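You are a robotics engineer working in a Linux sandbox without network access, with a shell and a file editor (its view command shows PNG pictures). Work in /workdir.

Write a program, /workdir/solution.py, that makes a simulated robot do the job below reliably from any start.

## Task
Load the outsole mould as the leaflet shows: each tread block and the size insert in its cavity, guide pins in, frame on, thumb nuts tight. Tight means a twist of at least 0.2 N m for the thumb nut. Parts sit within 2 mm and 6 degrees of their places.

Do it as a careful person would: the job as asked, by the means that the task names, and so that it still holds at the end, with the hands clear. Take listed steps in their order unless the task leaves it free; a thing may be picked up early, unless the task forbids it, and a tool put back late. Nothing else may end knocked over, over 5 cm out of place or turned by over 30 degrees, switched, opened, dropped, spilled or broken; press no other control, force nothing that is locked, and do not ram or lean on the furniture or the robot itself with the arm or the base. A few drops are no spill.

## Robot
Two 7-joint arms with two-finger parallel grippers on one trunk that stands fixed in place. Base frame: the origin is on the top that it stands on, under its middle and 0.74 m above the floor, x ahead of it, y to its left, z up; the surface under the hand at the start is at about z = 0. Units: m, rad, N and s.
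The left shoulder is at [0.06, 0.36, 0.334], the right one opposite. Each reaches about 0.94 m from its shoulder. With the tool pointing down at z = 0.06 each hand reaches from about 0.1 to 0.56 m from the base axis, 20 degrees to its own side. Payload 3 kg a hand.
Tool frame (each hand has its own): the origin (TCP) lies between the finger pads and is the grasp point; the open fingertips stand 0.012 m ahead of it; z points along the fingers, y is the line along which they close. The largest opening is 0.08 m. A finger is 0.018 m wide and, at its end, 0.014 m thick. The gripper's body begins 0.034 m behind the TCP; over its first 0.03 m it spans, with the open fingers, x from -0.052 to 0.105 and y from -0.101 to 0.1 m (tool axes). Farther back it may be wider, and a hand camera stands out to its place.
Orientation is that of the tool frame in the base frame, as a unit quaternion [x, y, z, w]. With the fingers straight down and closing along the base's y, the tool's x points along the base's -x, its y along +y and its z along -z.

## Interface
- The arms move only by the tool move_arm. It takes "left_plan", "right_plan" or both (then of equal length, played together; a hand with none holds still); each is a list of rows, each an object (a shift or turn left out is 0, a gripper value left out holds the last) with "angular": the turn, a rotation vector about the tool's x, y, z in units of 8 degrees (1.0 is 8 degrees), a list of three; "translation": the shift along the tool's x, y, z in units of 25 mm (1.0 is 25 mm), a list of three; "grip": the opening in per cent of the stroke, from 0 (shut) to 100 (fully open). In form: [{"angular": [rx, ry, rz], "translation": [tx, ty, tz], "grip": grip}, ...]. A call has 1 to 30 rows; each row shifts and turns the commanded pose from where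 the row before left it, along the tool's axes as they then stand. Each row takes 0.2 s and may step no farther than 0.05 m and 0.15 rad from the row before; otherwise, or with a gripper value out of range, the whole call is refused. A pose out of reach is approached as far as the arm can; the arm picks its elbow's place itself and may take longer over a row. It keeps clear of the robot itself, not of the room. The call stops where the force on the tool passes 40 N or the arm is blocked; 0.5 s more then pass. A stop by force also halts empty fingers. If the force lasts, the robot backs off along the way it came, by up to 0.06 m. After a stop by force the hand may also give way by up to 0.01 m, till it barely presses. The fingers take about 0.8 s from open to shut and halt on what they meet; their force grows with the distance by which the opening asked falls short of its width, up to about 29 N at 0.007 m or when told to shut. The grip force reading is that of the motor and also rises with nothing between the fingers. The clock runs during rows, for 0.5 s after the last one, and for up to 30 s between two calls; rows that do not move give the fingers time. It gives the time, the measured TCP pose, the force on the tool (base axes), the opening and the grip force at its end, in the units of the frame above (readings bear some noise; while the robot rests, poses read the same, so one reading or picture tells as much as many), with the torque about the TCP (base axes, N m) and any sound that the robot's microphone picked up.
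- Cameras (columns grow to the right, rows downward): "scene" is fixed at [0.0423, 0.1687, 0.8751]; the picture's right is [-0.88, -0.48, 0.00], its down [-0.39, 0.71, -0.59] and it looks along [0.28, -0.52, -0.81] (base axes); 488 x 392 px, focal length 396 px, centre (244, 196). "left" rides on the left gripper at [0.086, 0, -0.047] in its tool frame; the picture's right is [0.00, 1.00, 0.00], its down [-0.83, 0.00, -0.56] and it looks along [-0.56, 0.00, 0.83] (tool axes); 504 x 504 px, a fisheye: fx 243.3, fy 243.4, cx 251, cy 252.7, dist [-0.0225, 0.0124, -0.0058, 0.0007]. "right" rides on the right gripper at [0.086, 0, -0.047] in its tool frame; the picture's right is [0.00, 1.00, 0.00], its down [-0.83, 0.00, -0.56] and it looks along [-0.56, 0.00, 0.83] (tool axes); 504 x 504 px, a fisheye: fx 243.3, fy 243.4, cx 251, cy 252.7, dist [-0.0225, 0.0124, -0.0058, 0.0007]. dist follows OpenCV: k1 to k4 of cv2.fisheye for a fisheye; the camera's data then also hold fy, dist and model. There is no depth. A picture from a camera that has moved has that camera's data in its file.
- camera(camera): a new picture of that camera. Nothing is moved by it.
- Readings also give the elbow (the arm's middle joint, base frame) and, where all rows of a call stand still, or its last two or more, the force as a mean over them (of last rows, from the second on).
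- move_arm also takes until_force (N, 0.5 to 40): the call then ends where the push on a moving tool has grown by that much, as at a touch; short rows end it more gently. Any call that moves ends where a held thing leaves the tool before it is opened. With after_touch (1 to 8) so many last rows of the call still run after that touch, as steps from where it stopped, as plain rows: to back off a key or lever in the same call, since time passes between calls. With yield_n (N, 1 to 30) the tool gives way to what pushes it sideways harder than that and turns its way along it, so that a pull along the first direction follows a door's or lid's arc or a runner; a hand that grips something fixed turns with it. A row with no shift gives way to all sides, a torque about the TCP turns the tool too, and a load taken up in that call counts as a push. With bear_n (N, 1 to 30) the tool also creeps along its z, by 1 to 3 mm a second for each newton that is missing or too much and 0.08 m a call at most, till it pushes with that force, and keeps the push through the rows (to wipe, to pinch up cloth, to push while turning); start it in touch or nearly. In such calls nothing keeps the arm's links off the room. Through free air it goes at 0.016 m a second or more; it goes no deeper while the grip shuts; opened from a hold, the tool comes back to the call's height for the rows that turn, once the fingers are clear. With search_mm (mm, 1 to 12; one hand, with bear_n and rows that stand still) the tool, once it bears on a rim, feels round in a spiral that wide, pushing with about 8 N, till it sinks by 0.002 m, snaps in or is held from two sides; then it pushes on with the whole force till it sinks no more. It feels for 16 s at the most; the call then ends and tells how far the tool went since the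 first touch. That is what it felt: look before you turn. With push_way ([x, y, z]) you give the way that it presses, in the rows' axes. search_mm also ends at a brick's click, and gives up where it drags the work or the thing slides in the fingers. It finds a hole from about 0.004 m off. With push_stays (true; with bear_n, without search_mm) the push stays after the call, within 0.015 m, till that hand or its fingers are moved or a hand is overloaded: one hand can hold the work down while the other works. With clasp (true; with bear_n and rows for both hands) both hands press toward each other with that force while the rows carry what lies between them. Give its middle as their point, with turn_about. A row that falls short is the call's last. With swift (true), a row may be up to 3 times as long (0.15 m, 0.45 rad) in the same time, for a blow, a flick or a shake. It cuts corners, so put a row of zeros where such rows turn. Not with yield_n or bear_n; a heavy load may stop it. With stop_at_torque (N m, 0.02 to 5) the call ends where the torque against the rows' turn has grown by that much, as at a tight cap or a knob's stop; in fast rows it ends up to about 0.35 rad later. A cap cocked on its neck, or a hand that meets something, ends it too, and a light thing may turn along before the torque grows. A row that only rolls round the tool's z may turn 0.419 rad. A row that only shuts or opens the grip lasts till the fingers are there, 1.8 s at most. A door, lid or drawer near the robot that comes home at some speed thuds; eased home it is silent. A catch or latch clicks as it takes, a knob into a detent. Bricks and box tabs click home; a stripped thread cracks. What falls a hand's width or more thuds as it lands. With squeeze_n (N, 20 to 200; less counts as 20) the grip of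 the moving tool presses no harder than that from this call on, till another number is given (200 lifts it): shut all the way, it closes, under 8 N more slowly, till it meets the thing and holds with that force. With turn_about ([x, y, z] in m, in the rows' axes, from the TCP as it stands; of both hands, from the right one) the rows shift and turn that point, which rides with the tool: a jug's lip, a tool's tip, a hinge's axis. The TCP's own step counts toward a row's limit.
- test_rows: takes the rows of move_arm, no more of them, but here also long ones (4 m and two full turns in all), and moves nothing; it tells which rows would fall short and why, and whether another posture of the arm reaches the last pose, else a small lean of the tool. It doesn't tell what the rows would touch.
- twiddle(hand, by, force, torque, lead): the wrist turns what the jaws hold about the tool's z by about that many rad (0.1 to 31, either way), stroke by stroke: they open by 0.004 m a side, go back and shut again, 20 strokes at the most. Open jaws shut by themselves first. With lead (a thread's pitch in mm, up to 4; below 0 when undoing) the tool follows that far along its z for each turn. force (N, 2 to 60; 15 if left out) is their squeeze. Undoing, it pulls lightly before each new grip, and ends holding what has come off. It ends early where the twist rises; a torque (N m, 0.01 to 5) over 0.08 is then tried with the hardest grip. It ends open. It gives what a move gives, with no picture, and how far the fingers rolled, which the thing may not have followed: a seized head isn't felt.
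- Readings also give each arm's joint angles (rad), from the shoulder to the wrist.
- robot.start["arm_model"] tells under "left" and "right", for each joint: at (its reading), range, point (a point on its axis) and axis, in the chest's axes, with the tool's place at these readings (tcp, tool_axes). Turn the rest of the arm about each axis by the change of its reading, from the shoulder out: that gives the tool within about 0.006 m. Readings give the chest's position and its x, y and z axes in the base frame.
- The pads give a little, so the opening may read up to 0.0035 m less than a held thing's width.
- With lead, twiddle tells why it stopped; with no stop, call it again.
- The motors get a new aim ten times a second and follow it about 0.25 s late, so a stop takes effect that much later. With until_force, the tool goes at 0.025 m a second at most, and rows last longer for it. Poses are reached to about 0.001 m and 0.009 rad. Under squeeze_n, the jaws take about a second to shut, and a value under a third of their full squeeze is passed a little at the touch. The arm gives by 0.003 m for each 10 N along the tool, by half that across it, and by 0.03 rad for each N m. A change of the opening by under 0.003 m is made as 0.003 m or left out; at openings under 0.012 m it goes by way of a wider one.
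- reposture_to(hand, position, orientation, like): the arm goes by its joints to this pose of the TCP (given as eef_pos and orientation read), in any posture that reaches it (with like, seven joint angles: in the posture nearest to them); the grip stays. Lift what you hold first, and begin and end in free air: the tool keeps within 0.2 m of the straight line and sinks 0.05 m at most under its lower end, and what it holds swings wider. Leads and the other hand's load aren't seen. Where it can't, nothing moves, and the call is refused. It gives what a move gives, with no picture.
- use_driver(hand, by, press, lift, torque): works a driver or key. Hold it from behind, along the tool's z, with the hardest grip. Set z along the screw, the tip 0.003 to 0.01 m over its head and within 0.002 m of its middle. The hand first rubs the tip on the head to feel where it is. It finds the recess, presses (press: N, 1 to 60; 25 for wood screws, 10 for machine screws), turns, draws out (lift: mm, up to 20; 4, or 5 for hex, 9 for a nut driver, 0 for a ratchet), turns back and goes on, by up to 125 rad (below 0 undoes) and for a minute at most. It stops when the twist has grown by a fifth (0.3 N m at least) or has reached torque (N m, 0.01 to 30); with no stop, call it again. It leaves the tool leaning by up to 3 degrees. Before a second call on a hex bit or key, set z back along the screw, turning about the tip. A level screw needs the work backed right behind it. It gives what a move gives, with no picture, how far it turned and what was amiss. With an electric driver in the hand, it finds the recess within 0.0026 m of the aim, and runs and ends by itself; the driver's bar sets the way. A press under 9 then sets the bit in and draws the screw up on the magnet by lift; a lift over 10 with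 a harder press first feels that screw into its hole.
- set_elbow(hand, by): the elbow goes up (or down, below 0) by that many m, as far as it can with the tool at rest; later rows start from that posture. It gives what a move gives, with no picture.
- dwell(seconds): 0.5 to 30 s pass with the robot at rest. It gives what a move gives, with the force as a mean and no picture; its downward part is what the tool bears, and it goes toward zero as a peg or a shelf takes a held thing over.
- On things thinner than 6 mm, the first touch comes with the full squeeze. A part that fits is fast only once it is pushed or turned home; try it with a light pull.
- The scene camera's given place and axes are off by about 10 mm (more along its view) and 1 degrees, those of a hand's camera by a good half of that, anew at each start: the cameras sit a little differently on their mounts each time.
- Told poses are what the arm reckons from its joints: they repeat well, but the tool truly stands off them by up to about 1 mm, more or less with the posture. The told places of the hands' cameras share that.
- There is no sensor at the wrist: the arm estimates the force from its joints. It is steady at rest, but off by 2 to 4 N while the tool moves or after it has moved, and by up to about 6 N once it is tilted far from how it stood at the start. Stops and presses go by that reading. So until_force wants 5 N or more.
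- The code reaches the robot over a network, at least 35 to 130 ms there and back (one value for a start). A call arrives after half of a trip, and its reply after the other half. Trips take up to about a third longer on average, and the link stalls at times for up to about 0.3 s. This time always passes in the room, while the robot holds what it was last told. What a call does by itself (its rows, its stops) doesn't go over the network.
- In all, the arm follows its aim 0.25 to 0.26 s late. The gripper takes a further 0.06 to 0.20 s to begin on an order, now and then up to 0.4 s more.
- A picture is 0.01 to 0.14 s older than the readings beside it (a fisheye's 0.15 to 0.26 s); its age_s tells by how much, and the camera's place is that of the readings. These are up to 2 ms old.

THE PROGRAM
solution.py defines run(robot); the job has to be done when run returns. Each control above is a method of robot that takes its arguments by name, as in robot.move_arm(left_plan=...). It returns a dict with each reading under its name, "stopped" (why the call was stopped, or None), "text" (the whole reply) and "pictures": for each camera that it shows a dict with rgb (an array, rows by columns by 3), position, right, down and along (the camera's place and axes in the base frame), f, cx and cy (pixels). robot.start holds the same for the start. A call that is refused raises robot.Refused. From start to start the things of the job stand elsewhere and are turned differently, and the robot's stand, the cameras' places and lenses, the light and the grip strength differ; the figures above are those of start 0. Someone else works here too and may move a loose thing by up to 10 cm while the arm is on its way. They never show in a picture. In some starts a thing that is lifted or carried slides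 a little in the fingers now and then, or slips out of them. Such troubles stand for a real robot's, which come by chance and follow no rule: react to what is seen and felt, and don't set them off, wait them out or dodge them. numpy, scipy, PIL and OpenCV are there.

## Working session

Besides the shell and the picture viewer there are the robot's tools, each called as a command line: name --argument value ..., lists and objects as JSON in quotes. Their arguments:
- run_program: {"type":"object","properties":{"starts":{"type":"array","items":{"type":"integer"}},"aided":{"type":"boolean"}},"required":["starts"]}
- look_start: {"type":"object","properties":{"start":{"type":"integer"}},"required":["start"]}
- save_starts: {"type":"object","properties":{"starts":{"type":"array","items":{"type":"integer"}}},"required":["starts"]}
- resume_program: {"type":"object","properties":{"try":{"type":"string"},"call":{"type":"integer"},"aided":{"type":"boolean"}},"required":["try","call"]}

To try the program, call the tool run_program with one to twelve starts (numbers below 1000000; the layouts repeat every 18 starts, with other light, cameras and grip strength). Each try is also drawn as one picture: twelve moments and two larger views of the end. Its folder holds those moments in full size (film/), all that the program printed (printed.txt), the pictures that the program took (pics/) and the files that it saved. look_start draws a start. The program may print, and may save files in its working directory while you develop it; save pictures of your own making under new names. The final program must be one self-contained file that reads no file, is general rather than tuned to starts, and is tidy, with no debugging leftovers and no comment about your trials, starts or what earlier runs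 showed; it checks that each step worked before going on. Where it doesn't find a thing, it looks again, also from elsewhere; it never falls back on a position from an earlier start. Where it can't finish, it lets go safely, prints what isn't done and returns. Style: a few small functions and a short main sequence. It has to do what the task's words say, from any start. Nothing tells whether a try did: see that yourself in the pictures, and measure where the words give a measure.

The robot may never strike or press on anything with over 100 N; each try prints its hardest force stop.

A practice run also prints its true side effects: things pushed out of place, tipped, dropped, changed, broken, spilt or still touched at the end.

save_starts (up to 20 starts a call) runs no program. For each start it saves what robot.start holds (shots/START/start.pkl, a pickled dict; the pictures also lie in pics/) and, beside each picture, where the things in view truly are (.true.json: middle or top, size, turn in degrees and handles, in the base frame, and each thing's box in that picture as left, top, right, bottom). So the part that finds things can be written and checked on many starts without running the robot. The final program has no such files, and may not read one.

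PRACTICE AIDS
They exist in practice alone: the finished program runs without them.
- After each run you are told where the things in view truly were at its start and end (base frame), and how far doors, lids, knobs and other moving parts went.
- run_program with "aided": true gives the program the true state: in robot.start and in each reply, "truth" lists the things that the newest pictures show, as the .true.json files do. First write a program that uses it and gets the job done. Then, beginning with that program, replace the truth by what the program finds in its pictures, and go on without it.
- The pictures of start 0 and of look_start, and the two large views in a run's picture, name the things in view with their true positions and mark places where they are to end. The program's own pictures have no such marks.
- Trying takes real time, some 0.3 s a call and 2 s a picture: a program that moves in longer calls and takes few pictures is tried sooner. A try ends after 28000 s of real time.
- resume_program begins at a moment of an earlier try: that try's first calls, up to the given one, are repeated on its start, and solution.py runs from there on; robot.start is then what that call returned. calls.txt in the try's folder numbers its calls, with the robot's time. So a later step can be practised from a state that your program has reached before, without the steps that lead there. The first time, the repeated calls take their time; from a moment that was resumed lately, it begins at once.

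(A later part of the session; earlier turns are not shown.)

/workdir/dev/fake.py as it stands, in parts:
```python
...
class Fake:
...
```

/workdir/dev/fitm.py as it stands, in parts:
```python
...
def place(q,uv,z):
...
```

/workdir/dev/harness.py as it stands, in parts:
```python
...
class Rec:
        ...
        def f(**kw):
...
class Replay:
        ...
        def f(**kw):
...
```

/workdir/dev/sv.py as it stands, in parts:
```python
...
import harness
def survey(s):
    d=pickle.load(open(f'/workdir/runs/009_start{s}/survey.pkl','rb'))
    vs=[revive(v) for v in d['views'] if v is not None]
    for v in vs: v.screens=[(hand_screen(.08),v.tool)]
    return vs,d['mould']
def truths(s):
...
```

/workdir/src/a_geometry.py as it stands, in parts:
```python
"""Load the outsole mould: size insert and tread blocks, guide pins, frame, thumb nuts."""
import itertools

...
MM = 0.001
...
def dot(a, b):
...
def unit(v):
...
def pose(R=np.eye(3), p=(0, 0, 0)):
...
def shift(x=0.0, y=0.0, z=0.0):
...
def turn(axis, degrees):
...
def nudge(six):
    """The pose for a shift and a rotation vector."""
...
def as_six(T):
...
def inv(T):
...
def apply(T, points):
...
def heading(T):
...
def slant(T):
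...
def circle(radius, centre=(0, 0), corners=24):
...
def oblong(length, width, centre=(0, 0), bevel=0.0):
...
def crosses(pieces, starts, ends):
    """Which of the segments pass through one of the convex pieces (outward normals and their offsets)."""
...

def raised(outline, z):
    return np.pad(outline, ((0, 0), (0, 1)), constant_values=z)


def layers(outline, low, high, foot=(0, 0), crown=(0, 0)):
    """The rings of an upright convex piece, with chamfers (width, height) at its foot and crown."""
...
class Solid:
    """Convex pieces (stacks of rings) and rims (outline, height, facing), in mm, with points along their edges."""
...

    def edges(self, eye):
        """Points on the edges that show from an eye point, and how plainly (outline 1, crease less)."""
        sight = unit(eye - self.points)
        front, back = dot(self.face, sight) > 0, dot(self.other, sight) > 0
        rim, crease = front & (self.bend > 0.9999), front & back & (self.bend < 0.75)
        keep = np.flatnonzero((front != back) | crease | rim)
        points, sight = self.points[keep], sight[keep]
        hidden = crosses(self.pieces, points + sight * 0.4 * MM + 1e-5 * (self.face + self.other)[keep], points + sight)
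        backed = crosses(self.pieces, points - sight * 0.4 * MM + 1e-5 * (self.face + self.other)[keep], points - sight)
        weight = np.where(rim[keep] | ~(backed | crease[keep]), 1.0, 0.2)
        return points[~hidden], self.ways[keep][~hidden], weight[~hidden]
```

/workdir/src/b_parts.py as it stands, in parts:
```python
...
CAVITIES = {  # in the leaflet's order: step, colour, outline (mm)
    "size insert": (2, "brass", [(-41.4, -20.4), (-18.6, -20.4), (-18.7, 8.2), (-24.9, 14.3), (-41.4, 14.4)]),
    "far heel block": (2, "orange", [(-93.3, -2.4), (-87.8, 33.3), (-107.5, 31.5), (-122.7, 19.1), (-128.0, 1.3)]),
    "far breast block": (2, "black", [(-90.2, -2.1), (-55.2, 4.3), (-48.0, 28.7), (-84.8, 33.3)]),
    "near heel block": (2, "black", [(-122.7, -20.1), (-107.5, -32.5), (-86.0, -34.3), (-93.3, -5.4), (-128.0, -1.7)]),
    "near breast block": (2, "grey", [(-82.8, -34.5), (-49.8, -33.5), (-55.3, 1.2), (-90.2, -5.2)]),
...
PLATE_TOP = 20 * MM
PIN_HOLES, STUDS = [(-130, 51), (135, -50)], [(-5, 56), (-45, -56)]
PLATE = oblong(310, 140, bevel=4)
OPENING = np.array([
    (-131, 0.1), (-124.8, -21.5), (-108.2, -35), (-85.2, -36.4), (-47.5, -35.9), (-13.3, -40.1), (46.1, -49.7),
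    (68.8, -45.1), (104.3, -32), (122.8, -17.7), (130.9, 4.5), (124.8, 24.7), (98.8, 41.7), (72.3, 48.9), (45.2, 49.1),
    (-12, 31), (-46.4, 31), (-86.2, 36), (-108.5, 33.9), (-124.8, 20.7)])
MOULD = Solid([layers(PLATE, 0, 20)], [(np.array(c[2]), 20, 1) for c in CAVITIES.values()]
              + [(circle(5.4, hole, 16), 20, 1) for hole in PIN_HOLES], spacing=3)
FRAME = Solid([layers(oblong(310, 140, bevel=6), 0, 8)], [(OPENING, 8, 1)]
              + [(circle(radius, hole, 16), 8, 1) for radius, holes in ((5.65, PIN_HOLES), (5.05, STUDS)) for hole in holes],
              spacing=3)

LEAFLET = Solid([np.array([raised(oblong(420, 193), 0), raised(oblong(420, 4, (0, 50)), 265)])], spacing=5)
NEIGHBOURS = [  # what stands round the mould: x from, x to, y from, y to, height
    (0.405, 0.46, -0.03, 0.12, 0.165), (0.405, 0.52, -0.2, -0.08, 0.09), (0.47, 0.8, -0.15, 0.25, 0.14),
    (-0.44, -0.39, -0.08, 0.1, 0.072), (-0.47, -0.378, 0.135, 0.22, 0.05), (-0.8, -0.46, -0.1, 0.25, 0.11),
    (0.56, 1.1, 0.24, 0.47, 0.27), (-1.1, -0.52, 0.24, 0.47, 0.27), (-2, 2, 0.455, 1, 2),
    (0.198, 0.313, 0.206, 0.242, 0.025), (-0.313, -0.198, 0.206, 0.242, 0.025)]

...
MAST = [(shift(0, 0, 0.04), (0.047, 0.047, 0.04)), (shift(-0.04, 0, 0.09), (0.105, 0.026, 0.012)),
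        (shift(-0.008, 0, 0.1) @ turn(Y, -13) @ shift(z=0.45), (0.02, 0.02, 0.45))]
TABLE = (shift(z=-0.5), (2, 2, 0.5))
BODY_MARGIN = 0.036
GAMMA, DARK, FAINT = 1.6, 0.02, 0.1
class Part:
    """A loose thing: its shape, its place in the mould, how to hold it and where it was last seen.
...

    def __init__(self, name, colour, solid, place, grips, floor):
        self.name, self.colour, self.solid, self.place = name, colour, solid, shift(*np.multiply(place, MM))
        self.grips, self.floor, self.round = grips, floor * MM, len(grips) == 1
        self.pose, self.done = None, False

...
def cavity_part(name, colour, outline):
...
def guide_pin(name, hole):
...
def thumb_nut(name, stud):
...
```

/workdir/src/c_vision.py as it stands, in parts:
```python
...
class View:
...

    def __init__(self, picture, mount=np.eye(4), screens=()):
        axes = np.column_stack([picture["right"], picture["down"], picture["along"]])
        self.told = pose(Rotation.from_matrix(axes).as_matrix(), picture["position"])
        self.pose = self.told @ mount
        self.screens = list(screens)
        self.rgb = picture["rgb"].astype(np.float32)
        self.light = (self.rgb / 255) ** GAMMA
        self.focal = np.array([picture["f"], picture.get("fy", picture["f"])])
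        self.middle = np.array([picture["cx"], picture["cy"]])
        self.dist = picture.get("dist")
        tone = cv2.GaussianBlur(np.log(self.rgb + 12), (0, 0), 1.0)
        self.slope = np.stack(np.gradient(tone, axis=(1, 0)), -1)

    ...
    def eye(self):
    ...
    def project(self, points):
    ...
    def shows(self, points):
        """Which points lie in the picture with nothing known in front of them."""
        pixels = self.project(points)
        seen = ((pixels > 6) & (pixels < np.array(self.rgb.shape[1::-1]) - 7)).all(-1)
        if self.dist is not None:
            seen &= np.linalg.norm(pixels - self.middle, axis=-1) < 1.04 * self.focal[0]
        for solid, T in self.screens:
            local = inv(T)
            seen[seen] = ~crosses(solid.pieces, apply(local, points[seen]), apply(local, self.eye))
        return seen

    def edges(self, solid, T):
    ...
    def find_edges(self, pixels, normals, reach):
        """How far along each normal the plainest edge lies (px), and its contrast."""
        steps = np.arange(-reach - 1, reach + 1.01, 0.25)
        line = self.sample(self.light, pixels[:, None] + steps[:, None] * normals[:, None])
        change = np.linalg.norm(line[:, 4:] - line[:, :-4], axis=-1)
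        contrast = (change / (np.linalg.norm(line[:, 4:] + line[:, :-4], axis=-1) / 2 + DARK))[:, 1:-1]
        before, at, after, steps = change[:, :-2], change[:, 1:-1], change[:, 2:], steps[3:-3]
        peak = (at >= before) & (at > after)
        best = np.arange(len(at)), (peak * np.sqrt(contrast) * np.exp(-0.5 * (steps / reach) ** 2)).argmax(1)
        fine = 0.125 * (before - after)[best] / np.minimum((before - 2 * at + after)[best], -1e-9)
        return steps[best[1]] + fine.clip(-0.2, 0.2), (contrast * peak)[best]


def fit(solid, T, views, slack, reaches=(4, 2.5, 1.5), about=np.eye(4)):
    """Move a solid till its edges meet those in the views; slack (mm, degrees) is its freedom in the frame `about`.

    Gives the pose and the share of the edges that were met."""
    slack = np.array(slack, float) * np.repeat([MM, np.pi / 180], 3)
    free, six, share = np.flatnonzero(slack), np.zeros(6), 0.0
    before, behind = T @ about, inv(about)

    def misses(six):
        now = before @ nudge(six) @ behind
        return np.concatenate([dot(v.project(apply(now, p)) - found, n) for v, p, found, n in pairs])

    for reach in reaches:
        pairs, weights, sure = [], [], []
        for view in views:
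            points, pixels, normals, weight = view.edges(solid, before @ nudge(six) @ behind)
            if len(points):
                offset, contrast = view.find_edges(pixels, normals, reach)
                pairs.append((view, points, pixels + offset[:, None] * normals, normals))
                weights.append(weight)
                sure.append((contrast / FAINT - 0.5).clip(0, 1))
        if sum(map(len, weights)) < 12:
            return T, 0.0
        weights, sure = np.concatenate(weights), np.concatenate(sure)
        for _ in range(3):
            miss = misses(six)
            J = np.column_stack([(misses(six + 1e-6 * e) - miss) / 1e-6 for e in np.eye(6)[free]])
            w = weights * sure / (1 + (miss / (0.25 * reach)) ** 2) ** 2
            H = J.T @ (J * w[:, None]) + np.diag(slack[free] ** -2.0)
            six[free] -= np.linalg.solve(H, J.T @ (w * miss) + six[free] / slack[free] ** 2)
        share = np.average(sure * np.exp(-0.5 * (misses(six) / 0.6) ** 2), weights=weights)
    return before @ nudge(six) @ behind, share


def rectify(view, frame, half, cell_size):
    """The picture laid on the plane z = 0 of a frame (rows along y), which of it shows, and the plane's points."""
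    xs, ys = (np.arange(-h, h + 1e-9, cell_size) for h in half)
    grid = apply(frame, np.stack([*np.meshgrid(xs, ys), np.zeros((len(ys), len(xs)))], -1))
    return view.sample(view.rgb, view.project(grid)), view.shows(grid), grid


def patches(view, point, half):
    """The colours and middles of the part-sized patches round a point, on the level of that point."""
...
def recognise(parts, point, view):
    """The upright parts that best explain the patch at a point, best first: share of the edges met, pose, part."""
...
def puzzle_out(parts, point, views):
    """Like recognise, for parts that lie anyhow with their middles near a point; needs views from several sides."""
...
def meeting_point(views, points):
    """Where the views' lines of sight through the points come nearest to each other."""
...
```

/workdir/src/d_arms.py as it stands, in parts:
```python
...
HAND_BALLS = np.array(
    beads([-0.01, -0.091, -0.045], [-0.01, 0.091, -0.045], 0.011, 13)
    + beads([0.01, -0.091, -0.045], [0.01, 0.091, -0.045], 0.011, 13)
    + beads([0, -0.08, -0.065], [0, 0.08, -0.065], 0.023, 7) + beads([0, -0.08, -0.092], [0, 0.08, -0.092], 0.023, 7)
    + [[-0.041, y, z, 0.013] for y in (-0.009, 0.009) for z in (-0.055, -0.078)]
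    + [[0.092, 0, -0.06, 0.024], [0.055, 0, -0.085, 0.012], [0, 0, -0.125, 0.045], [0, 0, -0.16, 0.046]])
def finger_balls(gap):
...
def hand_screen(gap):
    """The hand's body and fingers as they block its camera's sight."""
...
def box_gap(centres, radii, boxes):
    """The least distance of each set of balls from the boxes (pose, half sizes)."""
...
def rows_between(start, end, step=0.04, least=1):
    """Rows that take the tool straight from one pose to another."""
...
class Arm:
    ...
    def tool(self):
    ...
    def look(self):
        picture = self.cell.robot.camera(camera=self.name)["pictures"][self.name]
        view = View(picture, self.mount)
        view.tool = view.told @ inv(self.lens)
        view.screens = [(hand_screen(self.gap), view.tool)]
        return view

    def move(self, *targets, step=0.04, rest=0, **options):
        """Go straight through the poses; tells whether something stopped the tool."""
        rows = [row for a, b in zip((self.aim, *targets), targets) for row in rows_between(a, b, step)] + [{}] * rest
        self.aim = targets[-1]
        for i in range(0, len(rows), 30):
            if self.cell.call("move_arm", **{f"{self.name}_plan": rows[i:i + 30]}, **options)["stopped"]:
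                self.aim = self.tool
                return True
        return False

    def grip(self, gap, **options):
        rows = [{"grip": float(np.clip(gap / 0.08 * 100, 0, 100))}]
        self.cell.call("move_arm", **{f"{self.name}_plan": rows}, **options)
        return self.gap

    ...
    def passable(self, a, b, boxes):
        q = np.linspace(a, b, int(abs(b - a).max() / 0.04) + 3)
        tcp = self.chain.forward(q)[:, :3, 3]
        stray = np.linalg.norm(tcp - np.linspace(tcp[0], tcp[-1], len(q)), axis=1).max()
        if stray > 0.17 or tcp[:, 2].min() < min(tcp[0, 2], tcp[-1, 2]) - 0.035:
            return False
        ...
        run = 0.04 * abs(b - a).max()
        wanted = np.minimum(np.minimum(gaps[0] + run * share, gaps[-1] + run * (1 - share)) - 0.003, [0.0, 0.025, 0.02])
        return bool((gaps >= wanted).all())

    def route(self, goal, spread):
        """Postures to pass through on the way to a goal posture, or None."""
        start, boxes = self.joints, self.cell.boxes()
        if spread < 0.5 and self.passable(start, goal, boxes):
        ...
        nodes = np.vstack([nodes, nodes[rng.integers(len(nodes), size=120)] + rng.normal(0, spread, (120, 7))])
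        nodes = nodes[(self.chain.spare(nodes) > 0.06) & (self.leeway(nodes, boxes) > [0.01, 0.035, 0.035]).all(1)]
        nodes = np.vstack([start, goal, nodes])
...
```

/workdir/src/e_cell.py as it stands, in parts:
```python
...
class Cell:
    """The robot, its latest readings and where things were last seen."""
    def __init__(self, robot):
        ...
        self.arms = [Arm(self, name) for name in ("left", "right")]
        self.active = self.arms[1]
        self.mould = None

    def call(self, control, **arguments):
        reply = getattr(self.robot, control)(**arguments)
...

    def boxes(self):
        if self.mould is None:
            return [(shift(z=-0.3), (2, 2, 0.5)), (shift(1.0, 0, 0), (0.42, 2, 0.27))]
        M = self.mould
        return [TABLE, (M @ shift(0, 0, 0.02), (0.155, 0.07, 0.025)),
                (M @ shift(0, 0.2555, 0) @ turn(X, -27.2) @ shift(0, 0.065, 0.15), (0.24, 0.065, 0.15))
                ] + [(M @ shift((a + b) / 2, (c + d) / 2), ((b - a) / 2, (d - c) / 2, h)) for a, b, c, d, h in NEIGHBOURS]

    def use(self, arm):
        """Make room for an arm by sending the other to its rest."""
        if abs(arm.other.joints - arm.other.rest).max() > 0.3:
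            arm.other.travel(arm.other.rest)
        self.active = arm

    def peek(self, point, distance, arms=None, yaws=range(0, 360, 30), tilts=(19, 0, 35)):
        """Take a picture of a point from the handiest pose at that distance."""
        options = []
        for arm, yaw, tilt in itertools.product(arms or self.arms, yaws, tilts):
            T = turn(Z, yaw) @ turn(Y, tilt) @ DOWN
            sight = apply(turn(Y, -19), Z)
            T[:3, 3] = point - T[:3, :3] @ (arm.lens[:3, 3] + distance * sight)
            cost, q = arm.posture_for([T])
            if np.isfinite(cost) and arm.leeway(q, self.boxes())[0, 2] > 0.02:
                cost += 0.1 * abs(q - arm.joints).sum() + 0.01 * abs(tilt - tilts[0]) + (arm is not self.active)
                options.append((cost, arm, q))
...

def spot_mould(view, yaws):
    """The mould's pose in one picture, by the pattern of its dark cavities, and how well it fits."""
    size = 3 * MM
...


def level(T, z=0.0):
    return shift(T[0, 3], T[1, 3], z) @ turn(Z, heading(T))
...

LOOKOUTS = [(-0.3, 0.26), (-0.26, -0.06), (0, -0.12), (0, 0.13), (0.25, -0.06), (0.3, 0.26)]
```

```bash
cd /workdir && python - <<'E'
p='/workdir/src/a_geometry.py'
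s=open(p).read()
s=s.replace('''def raised(outline, z):''','''def piece_gaps(pieces, balls):
    """For each convex piece, how far the balls (x, y, z, radius) keep from it at least."""
    return np.array([((balls[:, :3] @ normals.T - offsets).max(1) - balls[:, 3]).min() for normals, offsets in pieces])


def raised(outline, z):''')
s=s.replace('''    def edges(self, eye):''','''    def placed(self, T):
        """The convex pieces at a pose."""
        return [(normals @ T[:3, :3].T, offsets + normals @ T[:3, :3].T @ T[:3, 3]) for normals, offsets in self.pieces]

    def lowest(self, T):
        return apply(T, self.corners)[:, 2].min()

    def edges(self, eye):''')
open(p,'w').write(s)

p='/workdir/src/b_parts.py'
s=open(p).read()
s=s.replace('''LEAFLET = Solid(''','''FRAME_BULK = Solid([layers(np.array([b, a, (a[0], side), (b[0], side)]), 0, 8)
                    for a, b in zip(OPENING, np.roll(OPENING, -1, 0)) for side in [70 * np.sign(a[0] - b[0])]]
                   + [layers(oblong(25, 140, (x, 0)), 0, 8) for x in (-142.5, 142.5)], spacing=1000)
PIN_STANDS = [(-292, 223, 4), (292, 223, 4)]
FITTINGS = Solid([layers(circle(4.5, stud, 8), 20, 37) for stud in STUDS]
                 + [layers(oblong(112, 36, (x, 223)), 0, 22) for x in (-256, 256)]
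                 + [layers(oblong(13, 140, (x, 166)), 0, 12) for x in (-90, 90)], spacing=1000)
LEAFLET = Solid(''')
s=s.replace('''(-2, 2, 0.455, 1, 2),
    (0.198, 0.313, 0.206, 0.242, 0.025), (-0.313, -0.198, 0.206, 0.242, 0.025)]''','''(-2, 2, 0.455, 1, 2)]''')
s=s.replace('''    def __init__(self, name, colour, solid, place, grips, floor):
        self.name, self.colour, self.solid, self.place = name, colour, solid, shift(*np.multiply(place, MM))
''','''    def __init__(self, name, colour, solid, place, grips, floor, bulk=None):
        self.name, self.colour, self.solid, self.bulk = name, colour, solid, bulk or solid
        self.place = shift(*np.multiply(place, MM))
''')
open(p,'w').write(s)

p='/workdir/src/c_vision.py'
s=open(p).read()
s=s.replace('''    def __init__(self, picture, mount=np.eye(4), screens=()):''','''    def __init__(self, picture, mount=np.eye(4)):''')
s=s.replace('''        self.screens = list(screens)
''','''        self.screens = []
''')
s=s.replace('''        for solid, T in self.screens:
            local = inv(T)
            seen[seen] = ~crosses(solid.pieces, apply(local, points[seen]), apply(local, self.eye))
        return seen
''','''        seen[seen] = ~crosses(self.screens, points[seen], self.eye)
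        return seen

    def behind(self, pieces, point, radius):
        """The same view, knowing of those of the pieces that may hide something round a point."""
        view = copy.copy(self)
        sight = np.column_stack([np.linspace(point, self.eye, 20), np.linspace(radius, 0.01, 20)])
        view.screens = self.screens + list(itertools.compress(pieces, piece_gaps(pieces, sight) < 0))
        return view
''')
a=s.index("def fit("); b=s.index("def rectify")
s=s[:a]+'''def fit(solid, T, views, slack, reaches=(4, 2.5, 1.5), about=np.eye(4)):
    """Move a solid till its edges meet those in the views; slack (mm, degrees) is its freedom in the frame `about`.

    Several views may disagree by a pixel or so. Gives the pose and the share of the edges that were met."""
    slack = np.append(np.multiply(slack, np.repeat([MM, np.pi / 180], 3)), [0.4 * (len(views) > 1)] * 2 * len(views))
    free, x, share = np.flatnonzero(slack), np.zeros(len(slack)), 0.0

    def moved(x):
        return T @ about @ nudge(x[:6]) @ inv(about)

    def misses(x):
        now = moved(x)
        return np.concatenate([dot(view.project(apply(now, points)) + lag - found, normals)
                               for view, lag, (points, found, normals, *_) in zip(views, x[6:].reshape(-1, 2), met)])

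    for reach in reaches:
        met = [view.meet(solid, moved(x), lag, reach) for view, lag in zip(views, x[6:].reshape(-1, 2))]
        weights, sure = (np.concatenate([m[i] for m in met]) for i in (3, 4))
        if len(weights) < 12:
            return T, 0.0
        J = np.column_stack([(misses(x + 1e-6 * e) - misses(x)) / 1e-6 for e in np.eye(len(x))[free]])
        for _ in range(3):
            miss = misses(x)
            w = weights * sure / (1 + (miss / (0.25 * reach)) ** 2) ** 2
            H = J.T @ (J * w[:, None]) + np.diag(slack[free] ** -2.0)
            x[free] -= np.linalg.solve(H, J.T @ (w * miss) + x[free] / slack[free] ** 2)
        share = np.average(sure * np.exp(-0.5 * (misses(x) / 0.6) ** 2), weights=weights)
    return moved(x), share


'''+s[b:]
s=s.replace('''        return steps[best[1]] + fine.clip(-0.2, 0.2), (contrast * peak)[best]
''','''        return steps[best[1]] + fine.clip(-0.2, 0.2), (contrast * peak)[best]

    def meet(self, solid, T, lag, reach):
        """The solid's edge points, the picture's edges next to them, their normals, weights and sureness."""
        points, pixels, normals, weight = self.edges(solid, T)
        offset, contrast = self.find_edges(pixels + lag, normals, reach) if len(points) else np.zeros((2, 0))
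        return points, pixels + lag + offset[:, None] * normals, normals, weight, (contrast / FAINT - 0.5).clip(0, 1)
''')
open(p,'w').write(s)
p='/workdir/src/a_geometry.py'
s=open(p).read()
s=s.replace("import itertools","import copy\nimport itertools")
open(p,'w').write(s)

p='/workdir/src/d_arms.py'
s=open(p).read()
s=s.replace("view.screens = [(hand_screen(self.gap), view.tool)]","view.screens = hand_screen(self.gap).placed(view.tool)")
s=s.replace('''    def move(self, *targets, step=0.04, rest=0, **options):
        """Go straight through the poses; tells whether something stopped the tool."""
        rows = [row for a, b in zip((self.aim, *targets), targets) for row in rows_between(a, b, step)] + [{}] * rest
''','''    def move(self, *targets, step=0.04, rest=0, gap=None, **options):
        """Go straight through the poses; tells whether something stopped the tool."""
        rows = [row for a, b in zip((self.aim, *targets), targets) for row in rows_between(a, b, step)] + [{}] * rest
        if gap is not None:
            rows[0]["grip"] = 100 * gap / STROKE
''')
s=s.replace('''        rows = [{"grip": float(np.clip(gap / 0.08 * 100, 0, 100))}]
        self.cell.call("move_arm", **{f"{self.name}_plan": rows}, **options)''','''        self.cell.call("move_arm", **{f"{self.name}_plan": [{"grip": 100 * gap / STROKE}]}, **options)''')
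s=s.replace("start, boxes = self.joints, self.cell.boxes()","start, boxes = self.joints, self.cell.boxes() + [CLUTTER]")
s=s.replace("[0.0, 0.025, 0.02])","[0.0, 0.025, 0.012])")
s=s.replace("> [0.01, 0.035, 0.035])","> [0.01, 0.035, 0.025])")
open(p,'w').write(s)
p='/workdir/src/b_parts.py'
s=open(p).read()
s=s.replace("TABLE = (shift(z=-0.5), (2, 2, 0.5))","TABLE, CLUTTER = (shift(z=-0.5), (2, 2, 0.5)), (shift(z=-0.45), (2, 2, 0.5))\nSTROKE = 0.08")
open(p,'w').write(s)

p='/workdir/src/e_cell.py'
s=open(p).read()
s=s.replace('''        self.mould = None

''','''        self.mould = self.leaflet = None
        self.fillings = [cavity_part(name, colour, outline) for name, (_, colour, outline) in CAVITIES.items()]
        self.pins = [guide_pin(f"{end} guide pin", hole) for end, hole in zip(("heel", "toe"), PIN_HOLES)]
        self.frame = Part("frame", "blue", FRAME, (0, 0, 20), {}, 0, FRAME_BULK)
        self.nuts = [thumb_nut(f"{side} thumb nut", stud) for side, stud in zip(("far", "near"), STUDS)]
        self.parts = self.fillings + self.pins + [self.frame] + self.nuts

''',1)
a=s.index("    def boxes"); b=s.index("    def use")
s=s[:a]+'''    def boxes(self):
        """What the arms have to keep clear of."""
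        if self.mould is None:
            return [(shift(z=-0.3), (2, 2, 0.5)), (shift(1.0, 0, 0), (0.42, 2, 0.27))]
        leaflet, half = (self.mould @ shift(y=0.352), 0.27) if self.leaflet is None else (self.leaflet, 0.214)
        return [TABLE, (leaflet @ shift(y=-0.099) @ turn(X, -28) @ shift(0, 0.065, 0.15), (half, 0.065, 0.155))] + [
            (self.mould @ shift((a + b) / 2, (c + d) / 2), ((b - a) / 2, (d - c) / 2, h)) for a, b, c, d, h in NEIGHBOURS]

    def pieces(self, but=None):
        """The low things on the table as convex pieces, leaving out one part or solid."""
        things = [(MOULD, self.mould), (FITTINGS, self.mould)] + [(p.bulk, p.pose) for p in self.parts if p is not but]
        return [piece for solid, T in things if T is not None and solid is not but for piece in solid.placed(T)]

    def clearance(self, T, gap, part):
        """How far a hand at T with that gap between its fingers keeps from everything but the part."""
        balls = np.vstack([finger_balls(gap), HAND_BALLS])
        balls[:, :3] = apply(T, balls[:, :3])
        return min(piece_gaps(self.pieces(part), balls).min(),
                   box_gap(balls[None, :, :3], balls[:, 3], self.boxes() + MAST + self.feet)[0])

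    def kin(self, colour):
        return [part for part in self.parts if part.colour == colour and not part.done]

'''+s[b:]
s=s.replace('''        self.active = self.arms[1]
''','''        self.active = self.arms[1]
        self.feet = [(shift(*arm.chain.foot - 0.04 * X), (0.115, 0.095, 0.06)) for arm in self.arms]
''')
a=s.index("LOOKOUTS =")
s=s[:a].rstrip()+"\n"
a=s.index("def spot_mould"); b=s.index("def level")
s=s[:a]+'''def spot_pattern(view, feature, drawing, yaws):
    """The pose on the mould's top level at which a drawing (outlines and their values) best fits a picture's feature."""
    size = 3 * MM
    flat, seen, grid = rectify(view, shift(view.eye[0], view.eye[1], PLATE_TOP), (0.5, 0.5), size)
    tone = np.log(flat.clip(0) + 12) @ np.float32(feature)
    tone = cv2.GaussianBlur(np.where(seen, tone - np.median(tone[seen]), 0), (0, 0), 1)
    places = []
    for yaw in yaws:
        pattern = np.zeros((121, 121), np.float32)
        for outline, value in drawing:
            corners = outline @ turn(Z, yaw)[:2, :2].T * MM / size + 60
            cv2.fillPoly(pattern, [np.round(corners * 16).astype(np.int32)], value, shift=4)
        plate = abs(pattern)
        match, mean, square = (cv2.matchTemplate(t, k / plate.sum(), cv2.TM_CCORR) for t, k in (
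            (tone, pattern - plate * pattern.sum() / plate.sum()), (tone, plate), (tone ** 2, plate)))
        match /= np.sqrt((square - mean ** 2).clip(0) + 0.02)
        row, column = np.unravel_index(match.argmax(), match.shape)
        places.append((match.max(), shift(*grid[row + 60, column + 60, :2]) @ turn(Z, yaw)))
    return max(places, key=lambda place: place[0])[1]


def spot_mould(view, yaws):
    """The mould's pose in one picture, by the pattern of its dark cavities, and how well it fits."""
    T = spot_pattern(view, (1 / 3,) * 3, [(PLATE, 1)] + [(c[2], -1) for c in CAVITIES.values()], yaws)
    sight = (view.eye - T[:3, 3]) / view.eye[2]
    fits = [fit(MOULD, shift(*sight * rise) @ T, [view], (8, 8, 8, 1, 1, 2), (5, 4, 3, 2, 1.5))
            for rise in np.array([0, -5, 5, -10, 10, -15, 15]) * MM]
    return max(fits, key=lambda f: f[1])


def spot_frame(view):
    """The frame's pose in one picture, by its blue rails, and how well it fits."""
    T = spot_pattern(view, (-1, 0, 1), [(oblong(330, 160), -1), (PLATE, 1), (OPENING, -1)], range(0, 360, 3))
    return fit(FRAME, shift(z=12 * MM) @ T, [view], (5, 5, 1, 0.3, 0.3, 2), (5, 4, 3, 2, 1.5))


'''+s[b:]
open(p,'w').write(s)
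E
cat > src/f_search.py <<'E'


# ---------------------------------------------------------------- finding the parts

def sightings(cell, views):
    """Patches that may be loose parts, each as the nearest view shows it: colour, point, view."""
    found, kept = [], []
    for view in views:
        found += [(*patch, view) for patch in patches(view, np.append(view.eye[:2], 10 * MM), 0.85 * view.eye[2])]
    standing = cell.boxes()[1:] + MAST + cell.feet
    holders = FITTINGS.placed(cell.mould)[2:4]
    for colour, point, view in sorted(found, key=lambda f: np.linalg.norm(f[1] - f[2].eye)):
        u, v, _ = apply(inv(cell.mould), point)
        hidden = LEAFLET.placed(cell.leaflet) + holders + (MOULD.placed(cell.mould) if colour in ("grey", "black") else [])
        if (abs(u) < 0.5 and -0.3 < v and box_gap(point[None, None], np.zeros(1), standing)[0] > 0
                and not crosses(hidden, point[None], view.eye)[0]
                and all(colour != other[0] or np.linalg.norm(point - other[1]) > 0.015 for other in kept)):
            kept.append((colour, point, view))
    return kept


def explained(cell, colour, point, view):
    """Whether the line of sight through a point meets a known part of that colour."""
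    return any(np.linalg.norm(np.cross(unit(point - view.eye), part.middle - point)) < 0.016
               for part in cell.parts if part.colour == colour and part.pose is not None)


def assign(cell, part, T):
    """Note a part's pose; what was thought to lie there is somewhere else."""
    lowest = part.solid.lowest(T)
    part.pose = shift(z=-lowest) @ T if lowest < 2.5 * MM else T
    for other in cell.kin(part.colour):
        if other is not part and other.pose is not None and np.linalg.norm(other.middle - part.middle) < 0.014:
            other.pose = None


def notice(cell, views):
    """Note the blocks that stand plainly in the views; gives the other patches, likeliest first."""
    tried = []
    for colour, point, view in sightings(cell, views):
        if cell.kin(colour) and not explained(cell, colour, point, view):
            tried.append((*recognise(cell.kin(colour), point, view)[0], (colour, point, view)))
    noted, puzzles = set(), []
    for share, T, part, sighting in sorted(tried, key=lambda t: -t[0]):
        if share > 0.7 and not part.round and part not in noted:
            assign(cell, part, T)
            noted.add(part)
            print(f'   noticed {part.name} {share:.2f}', (apply(inv(cell.mould), part.middle) * 1000).round())  #DBG
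        else:
            puzzles.append(sighting)
    return puzzles


def examine(cell, colour, point, view):
    """Look closely at a patch from several sides and note the part that it is."""
    if crosses(MOULD.placed(cell.mould), point[None], view.eye)[0]:
        point = point + (view.eye - point) * 0.018 / (view.eye[2] - point[2])
    views, points = [], []
    for _ in range(3):
        yaws = [yaw for yaw in range(0, 360, 20) if all(abs((yaw - heading(v.tool) + 360) % 360 - 180) < 105 for v in views)]
        view = cell.peek(point, 0.16, None, yaws, (0, 12))
        near = view and sorted((p for c, p in patches(view, point, 0.03) if c == colour), key=lambda p: np.linalg.norm(p - point))
        if not near:
            break
        views.append(view)
        points.append(near[0])
        point = meeting_point(views, points)
    if len(views) < 2:
        return
    views = [view.behind(cell.pieces(), point, 0.03) for view in views]
    share, T, part = puzzle_out([part for part in cell.kin(colour) if part.pose is None][:5], point, views)[0]
    print(f'   examined {part.name} {share:.2f} slant {slant(T):.0f}', (apply(inv(cell.mould) @ T, part.solid.centre) * 1000).round(1), len(views))  #DBG
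    if share > 0.5:
        assign(cell, part, T)


def clear_up(cell, puzzles, wanted):
    for colour, point, view in puzzles:
        if any(part.colour == colour and part.pose is None for part in wanted) and not explained(cell, colour, point, view):
            examine(cell, colour, point, view)


def survey(cell):
    """Find everything on the table."""
    views = [view for view in (cell.peek(apply(cell.mould, np.array([u, v, 0])), 0.28) for u, v in LOOKOUTS) if view]
    cell.leaflet = max((fit(LEAFLET, cell.mould @ shift(u, 0.352), views, (8, 8, 0, 0, 0, 2), (6, 4, 2.5, 1.5))
                        for u in np.arange(-0.1, 0.101, 0.01)), key=lambda f: f[1])[0]
    T, share = max((spot_frame(view) for view in views[2:4]), key=lambda f: f[1])
    print('frame', round(share, 2), as_six(inv(cell.mould) @ T) * 1000, 'leaflet', as_six(inv(cell.mould) @ cell.leaflet) * 1000)  #DBG
    cell.frame.pose = T
    for pin, stand in zip(cell.pins, PIN_STANDS):
        pin.pose = cell.mould @ shift(*np.multiply(stand, MM))
    return views
E
cat >> src/b_parts.py <<'E'


LOOKOUTS = [(-0.3, 0.26), (-0.26, -0.06), (0, -0.12), (0, 0.13), (0.25, -0.06), (0.3, 0.26)]
E
./build.sh; cd dev; sed -i 's/v.screens=\[(hand_screen(.08),v.tool)\]/v.screens=hand_screen(.08).placed(v.tool)/' sv.py; cat > t18.py <<'E'
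from sv import *
import time,sys,fake,io,contextlib
for s in map(int,sys.argv[1:]):
    vs,M=survey_data(s); tr=[t for t in truths(s) if any(k in t['name'] for k in('tread','insert','nut'))]
    cell=Cell(fake.Fake(s)); cell.mould=M; it=iter(vs); cell.peek=lambda *a:next(it)
    t0=time.time(); main.survey(cell); t1=time.time()
    with contextlib.redirect_stdout(io.StringIO()) as o: pz=notice(cell,vs)
    shares=sorted(float(l.split('[')[0].split()[-1]) for l in o.getvalue().splitlines())
    bad=[]
    for p in cell.fillings:
        if p.pose is None: bad.append(p.name+' missing'); continue
        t=min(tr,key=lambda t:np.linalg.norm(p.middle-t['centre']))
        if np.linalg.norm(p.middle-t['centre'])>.004 or abs((heading(p.pose)-t['yaw']+180)%360-180)>3: bad.append((p.name,round(np.linalg.norm(p.middle-t['centre'])*1000),round(heading(p.pose)-t['yaw'])))
    print(s,'bad',bad,'shares',shares[:3],'puzzles',[(c[:2],*(apply(inv(M),p)[:2]*1000).round().astype(int).tolist()) for c,p,v in pz if not explained(cell,c,p,v)],round(t1-t0),round(time.time()-t1))
E
sed -i 's/^def survey(s)/def survey_data(s)/' sv.py; python t18.py 0 1 2 4 5 6 > /tmp/o1 & python t18.py 8 11 12 14 16 17 > /tmp/o2; wait; cat /tmp/o1 /tmp/o2 | tr -s ' '
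```

```text
frame 0.93 [ -1.6 174.07 11.52 1.56 -0.99 -2.3 ] leaflet [ 29.34 356.61 0. 0. 0. -11.58]
0 bad [] shares [0.73, 0.81, 0.84] puzzles [('br', -453, 103), ('br', -201, -65), ('br', -443, 26), ('gr', -97, 91), ('gr', 389, -113), ('br', 324, 47), ('gr', 60, 259), ('gr', 389, -130), ('gr', 392, -1), ('gr', 393, 78), ('gr', -86, 74), ('gr', 392, 103), ('gr', 398, -259), ('gr', -114, 86), ('gr', -372, -197), ('gr', 124, 73), ('gr', 158, -38), ('gr', -165, -49), ('gr', -159, 40), ('gr', 123, 180), ('gr', 157, 23), ('gr', -87, -203)] 3 16
frame 0.94 [ 0.89 174.01 12.23 0.69 -0.13 5.44] leaflet [ -0.48 354.46 0. 0. 0. 5.65]
1 bad [] shares [0.78, 0.82, 0.86] puzzles [('br', -326, 310), ('br', -456, 104), ('br', 117, 167), ('gr', 396, 0), ('gr', 394, -109), ('gr', 396, 83), ('gr', 394, -128), ('gr', -96, 71), ('gr', 404, -254), ('gr', 398, 104), ('gr', -106, 85), ('gr', -116, 71), ('gr', 127, 74), ('gr', 159, 142), ('gr', 162, -41), ('gr', -160, 38), ('gr', -161, -44), ('gr', 159, 39), ('gr', 160, 10), ('gr', 161, -22), ('gr', -86, -195)] 4 15
frame 0.92 [ 2.52 168.6 11.89 0.85 -1.89 2.26] leaflet [-20.88 355.14 0. 0. 0. -3.02]
2 bad [] shares [0.83, 0.85, 0.86] puzzles [('br', 345, 105), ('br', -452, 102), ('br', -108, 173), ('gr', 394, -1), ('gr', 391, -143), ('gr', 394, 81), ('gr', 391, -110), ('gr', -115, 151), ('gr', -92, 89), ('gr', 395, 107), ('gr', -107, 83), ('gr', 401, -262), ('gr', 50, 92), ('gr', 110, 76), ('gr', -85, 72), ('gr', -159, -43), ('gr', 158, 17), ('gr', 160, -31), ('gr', -158, 39), ('gr', 158, 42), ('gr', -85, -207), ('gr', -86, -183)] 4 15
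frame 0.91 [ -0.77 173.05 11.18 -0.4 -1.39 -1.92] leaflet [ -0. 353.13 0. 0. 0. 0.58]
4 bad ['size insert missing'] shares [0.71, 0.82, 0.83] puzzles [('br', -457, 107), ('br', -324, 279), ('gr', -75, 153), ('gr', -146, -296), ('br', 174, 219), ('bl', 219, 205), ('br', -64, 178), ('gr', 395, 88), ('gr', 395, 4), ('gr', 391, -140), ('gr', 70, 73), ('gr', 391, -114), ('gr', -109, 85), ('gr', -75, 71), ('gr', -122, 71), ('gr', -103, 71), ('gr', -158, -12), ('gr', -159, -41), ('gr', -124, 169), ('gr', -69, -77), ('gr', 81, -77), ('gr', 59, -77), ('gr', -52, -76), ('gr', 114, -205), ('gr', 4, -76)] 4 20
frame 0.93 [ -5.16 161.46 11.72 2.95 2.06 27.45] leaflet [ 12.65 351.45 0. 0. 0. -14.37]
5 bad [] shares [0.79, 0.85, 0.86] puzzles [('br', 294, 292), ('br', -232, 30), ('gr', -102, -291), ('gr', 167, 26), ('gr', -101, 82), ('gr', 45, 85), ('gr', -1, 85), ('gr', -127, 82), ('gr', 151, 178), ('gr', 151, 193), ('gr', -126, 148), ('gr', -82, -76), ('gr', 119, -75), ('gr', 85, -75), ('gr', -38, -77), ('gr', -310, -207), ('gr', 157, 14)] 4 16
frame 0.91 [ 0.7 173.15 11.15 1.66 -2.1 -0.61] leaflet [ -0.05 352.95 0. 0. 0. 0.89]
6 bad [] shares [0.78, 0.81, 0.82] puzzles [('gr', -97, -283), ('br', -443, 24), ('br', 99, 89), ('gr', 25, -250), ('gr', 120, 76), ('gr', 122, 91), ('br', -245, -8), ('gr', 212, -196), ('gr', -106, -81), ('gr', 106, -77), ('gr', -82, 70), ('gr', -99, 85), ('gr', 157, 191), ('gr', 78, -76), ('gr', 157, 157), ('gr', -60, -195), ('gr', -124, 169), ('gr', 34, -75), ('gr', -59, -77), ('gr', 125, 179), ('gr', -161, -34), ('gr', 159, 36)] 4 20
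frame 0.94 [ -0.1 173.01 12.12 0.4 0.67 0.82] leaflet [ 0.57 352.95 0. 0. 0. 0.28]
8 bad [] shares [0.82, 0.84, 0.84] puzzles [('br', -15, 15), ('br', -442, 26), ('br', -35, 1), ('br', -174, -40), ('br', -34, 26), ('gr', -78, 149), ('gr', 129, 70), ('gr', -164, -16), ('gr', 102, 70), ('gr', -161, -57), ('gr', -86, 71), ('gr', -119, 71), ('gr', -101, 86), ('gr', -134, 70), ('gr', 159, 206), ('gr', 114, -76), ('gr', -125, 172), ('gr', -97, -75), ('gr', 97, -76), ('gr', -55, -77), ('gr', 160, 43), ('gr', 160, 28), ('gr', 212, -216)] 3 15
frame 0.92 [ -1.2 173.18 11.96 2.49 -1.97 -10.75] leaflet [ -0.62 353.24 0. 0. 0. -5.08]
11 bad [] shares [0.81, 0.84, 0.87] puzzles [('br', -457, 104), ('br', -445, 28), ('br', -115, -13), ('br', 174, -54), ('br', -94, -14), ('gr', 389, -115), ('gr', 393, 0), ('gr', -113, 87), ('gr', 161, -24), ('gr', 395, -268), ('gr', 110, 71), ('gr', 125, 71), ('gr', -91, 77), ('gr', -137, 70), ('gr', -162, -38), ('gr', 157, 21), ('gr', -161, 39), ('gr', 124, 179), ('gr', -88, -172), ('gr', -161, -3)] 4 13
frame 0.92 [ 1. 172.2 11.36 0.36 -2.39 -1.42] leaflet [ 0.27 352.8 0. 0. 0. 0.55]
12 bad [] shares [0.81, 0.82, 0.83] puzzles [('br', -455, 105), ('br', 68, -22), ('br', 94, -22), ('br', -59, 174), ('gr', 391, -112), ('gr', -74, 156), ('gr', -163, 36), ('gr', 395, 1), ('gr', -138, 71), ('gr', -89, 76), ('gr', 395, 102), ('gr', 398, -260), ('gr', -110, 84), ('gr', -168, 22), ('gr', 126, 72), ('gr', -159, -37), ('gr', -36, -219), ('gr', -39, -202), ('gr', 159, -41), ('gr', 159, 34), ('gr', 159, 8), ('gr', 159, -25), ('gr', 125, 180)] 4 21
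frame 0.94 [ -1.36 173.31 11.78 0.58 -0.14 1.21] leaflet [ -1.26 353.51 0. 0. 0. -1.28]
14 bad [] shares [0.86, 0.87, 0.87] puzzles [('br', -453, 103), ('br', 199, -45), ('br', -445, 26), ('br', -195, 150), ('gr', 394, 1), ('gr', -126, 73), ('gr', -94, 75), ('gr', 396, 101), ('gr', 390, -122), ('gr', -163, -43), ('gr', 391, -142), ('gr', -90, -195), ('gr', 396, 79), ('gr', -161, 37), ('gr', 402, -258), ('gr', -111, 85), ('gr', 166, -41), ('gr', 158, 33), ('gr', 160, -60), ('gr', 123, 177)] 4 18
frame 0.92 [ 1.42 172.65 12.12 2.09 0.08 -1.43] leaflet [ 0.52 353.01 0. 0. 0. -1.57]
16 bad ['size insert missing'] shares [0.81, 0.83, 0.84] puzzles [('br', 20, 187), ('br', -442, 29), ('br', -355, 283), ('gr', 130, 70), ('gr', 87, 70), ('gr', -105, 83), ('br', 29, 92), ('gr', -85, 73), ('gr', -125, 72), ('gr', 159, 180), ('gr', -58, -79), ('gr', -160, -35), ('gr', 157, 55), ('gr', 108, -75), ('gr', -123, 169), ('gr', -62, -193), ('gr', 157, 27)] 5 18
frame 0.92 [ -1.98 174.49 12.57 2.81 -0.36 1.29] leaflet [ -1.89 351.64 0. 0. 0. 3.18]
17 bad [] shares [0.87, 0.88, 0.89] puzzles [('br', -193, 146), ('br', 215, 152), ('br', -451, 103), ('br', -442, 28), ('gr', 391, -140), ('gr', 391, -115), ('gr', 394, 3), ('gr', -94, 93), ('gr', -89, 78), ('gr', -125, 71), ('gr', 396, 102), ('gr', -111, 86), ('gr', 108, 72), ('gr', 401, -256), ('gr', 133, 71), ('gr', 158, -44), ('gr', -161, -38), ('gr', -159, 37), ('gr', 157, 39), ('gr', 157, 8), ('gr', -89, -200), ('gr', 123, 179)] 5 17
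```

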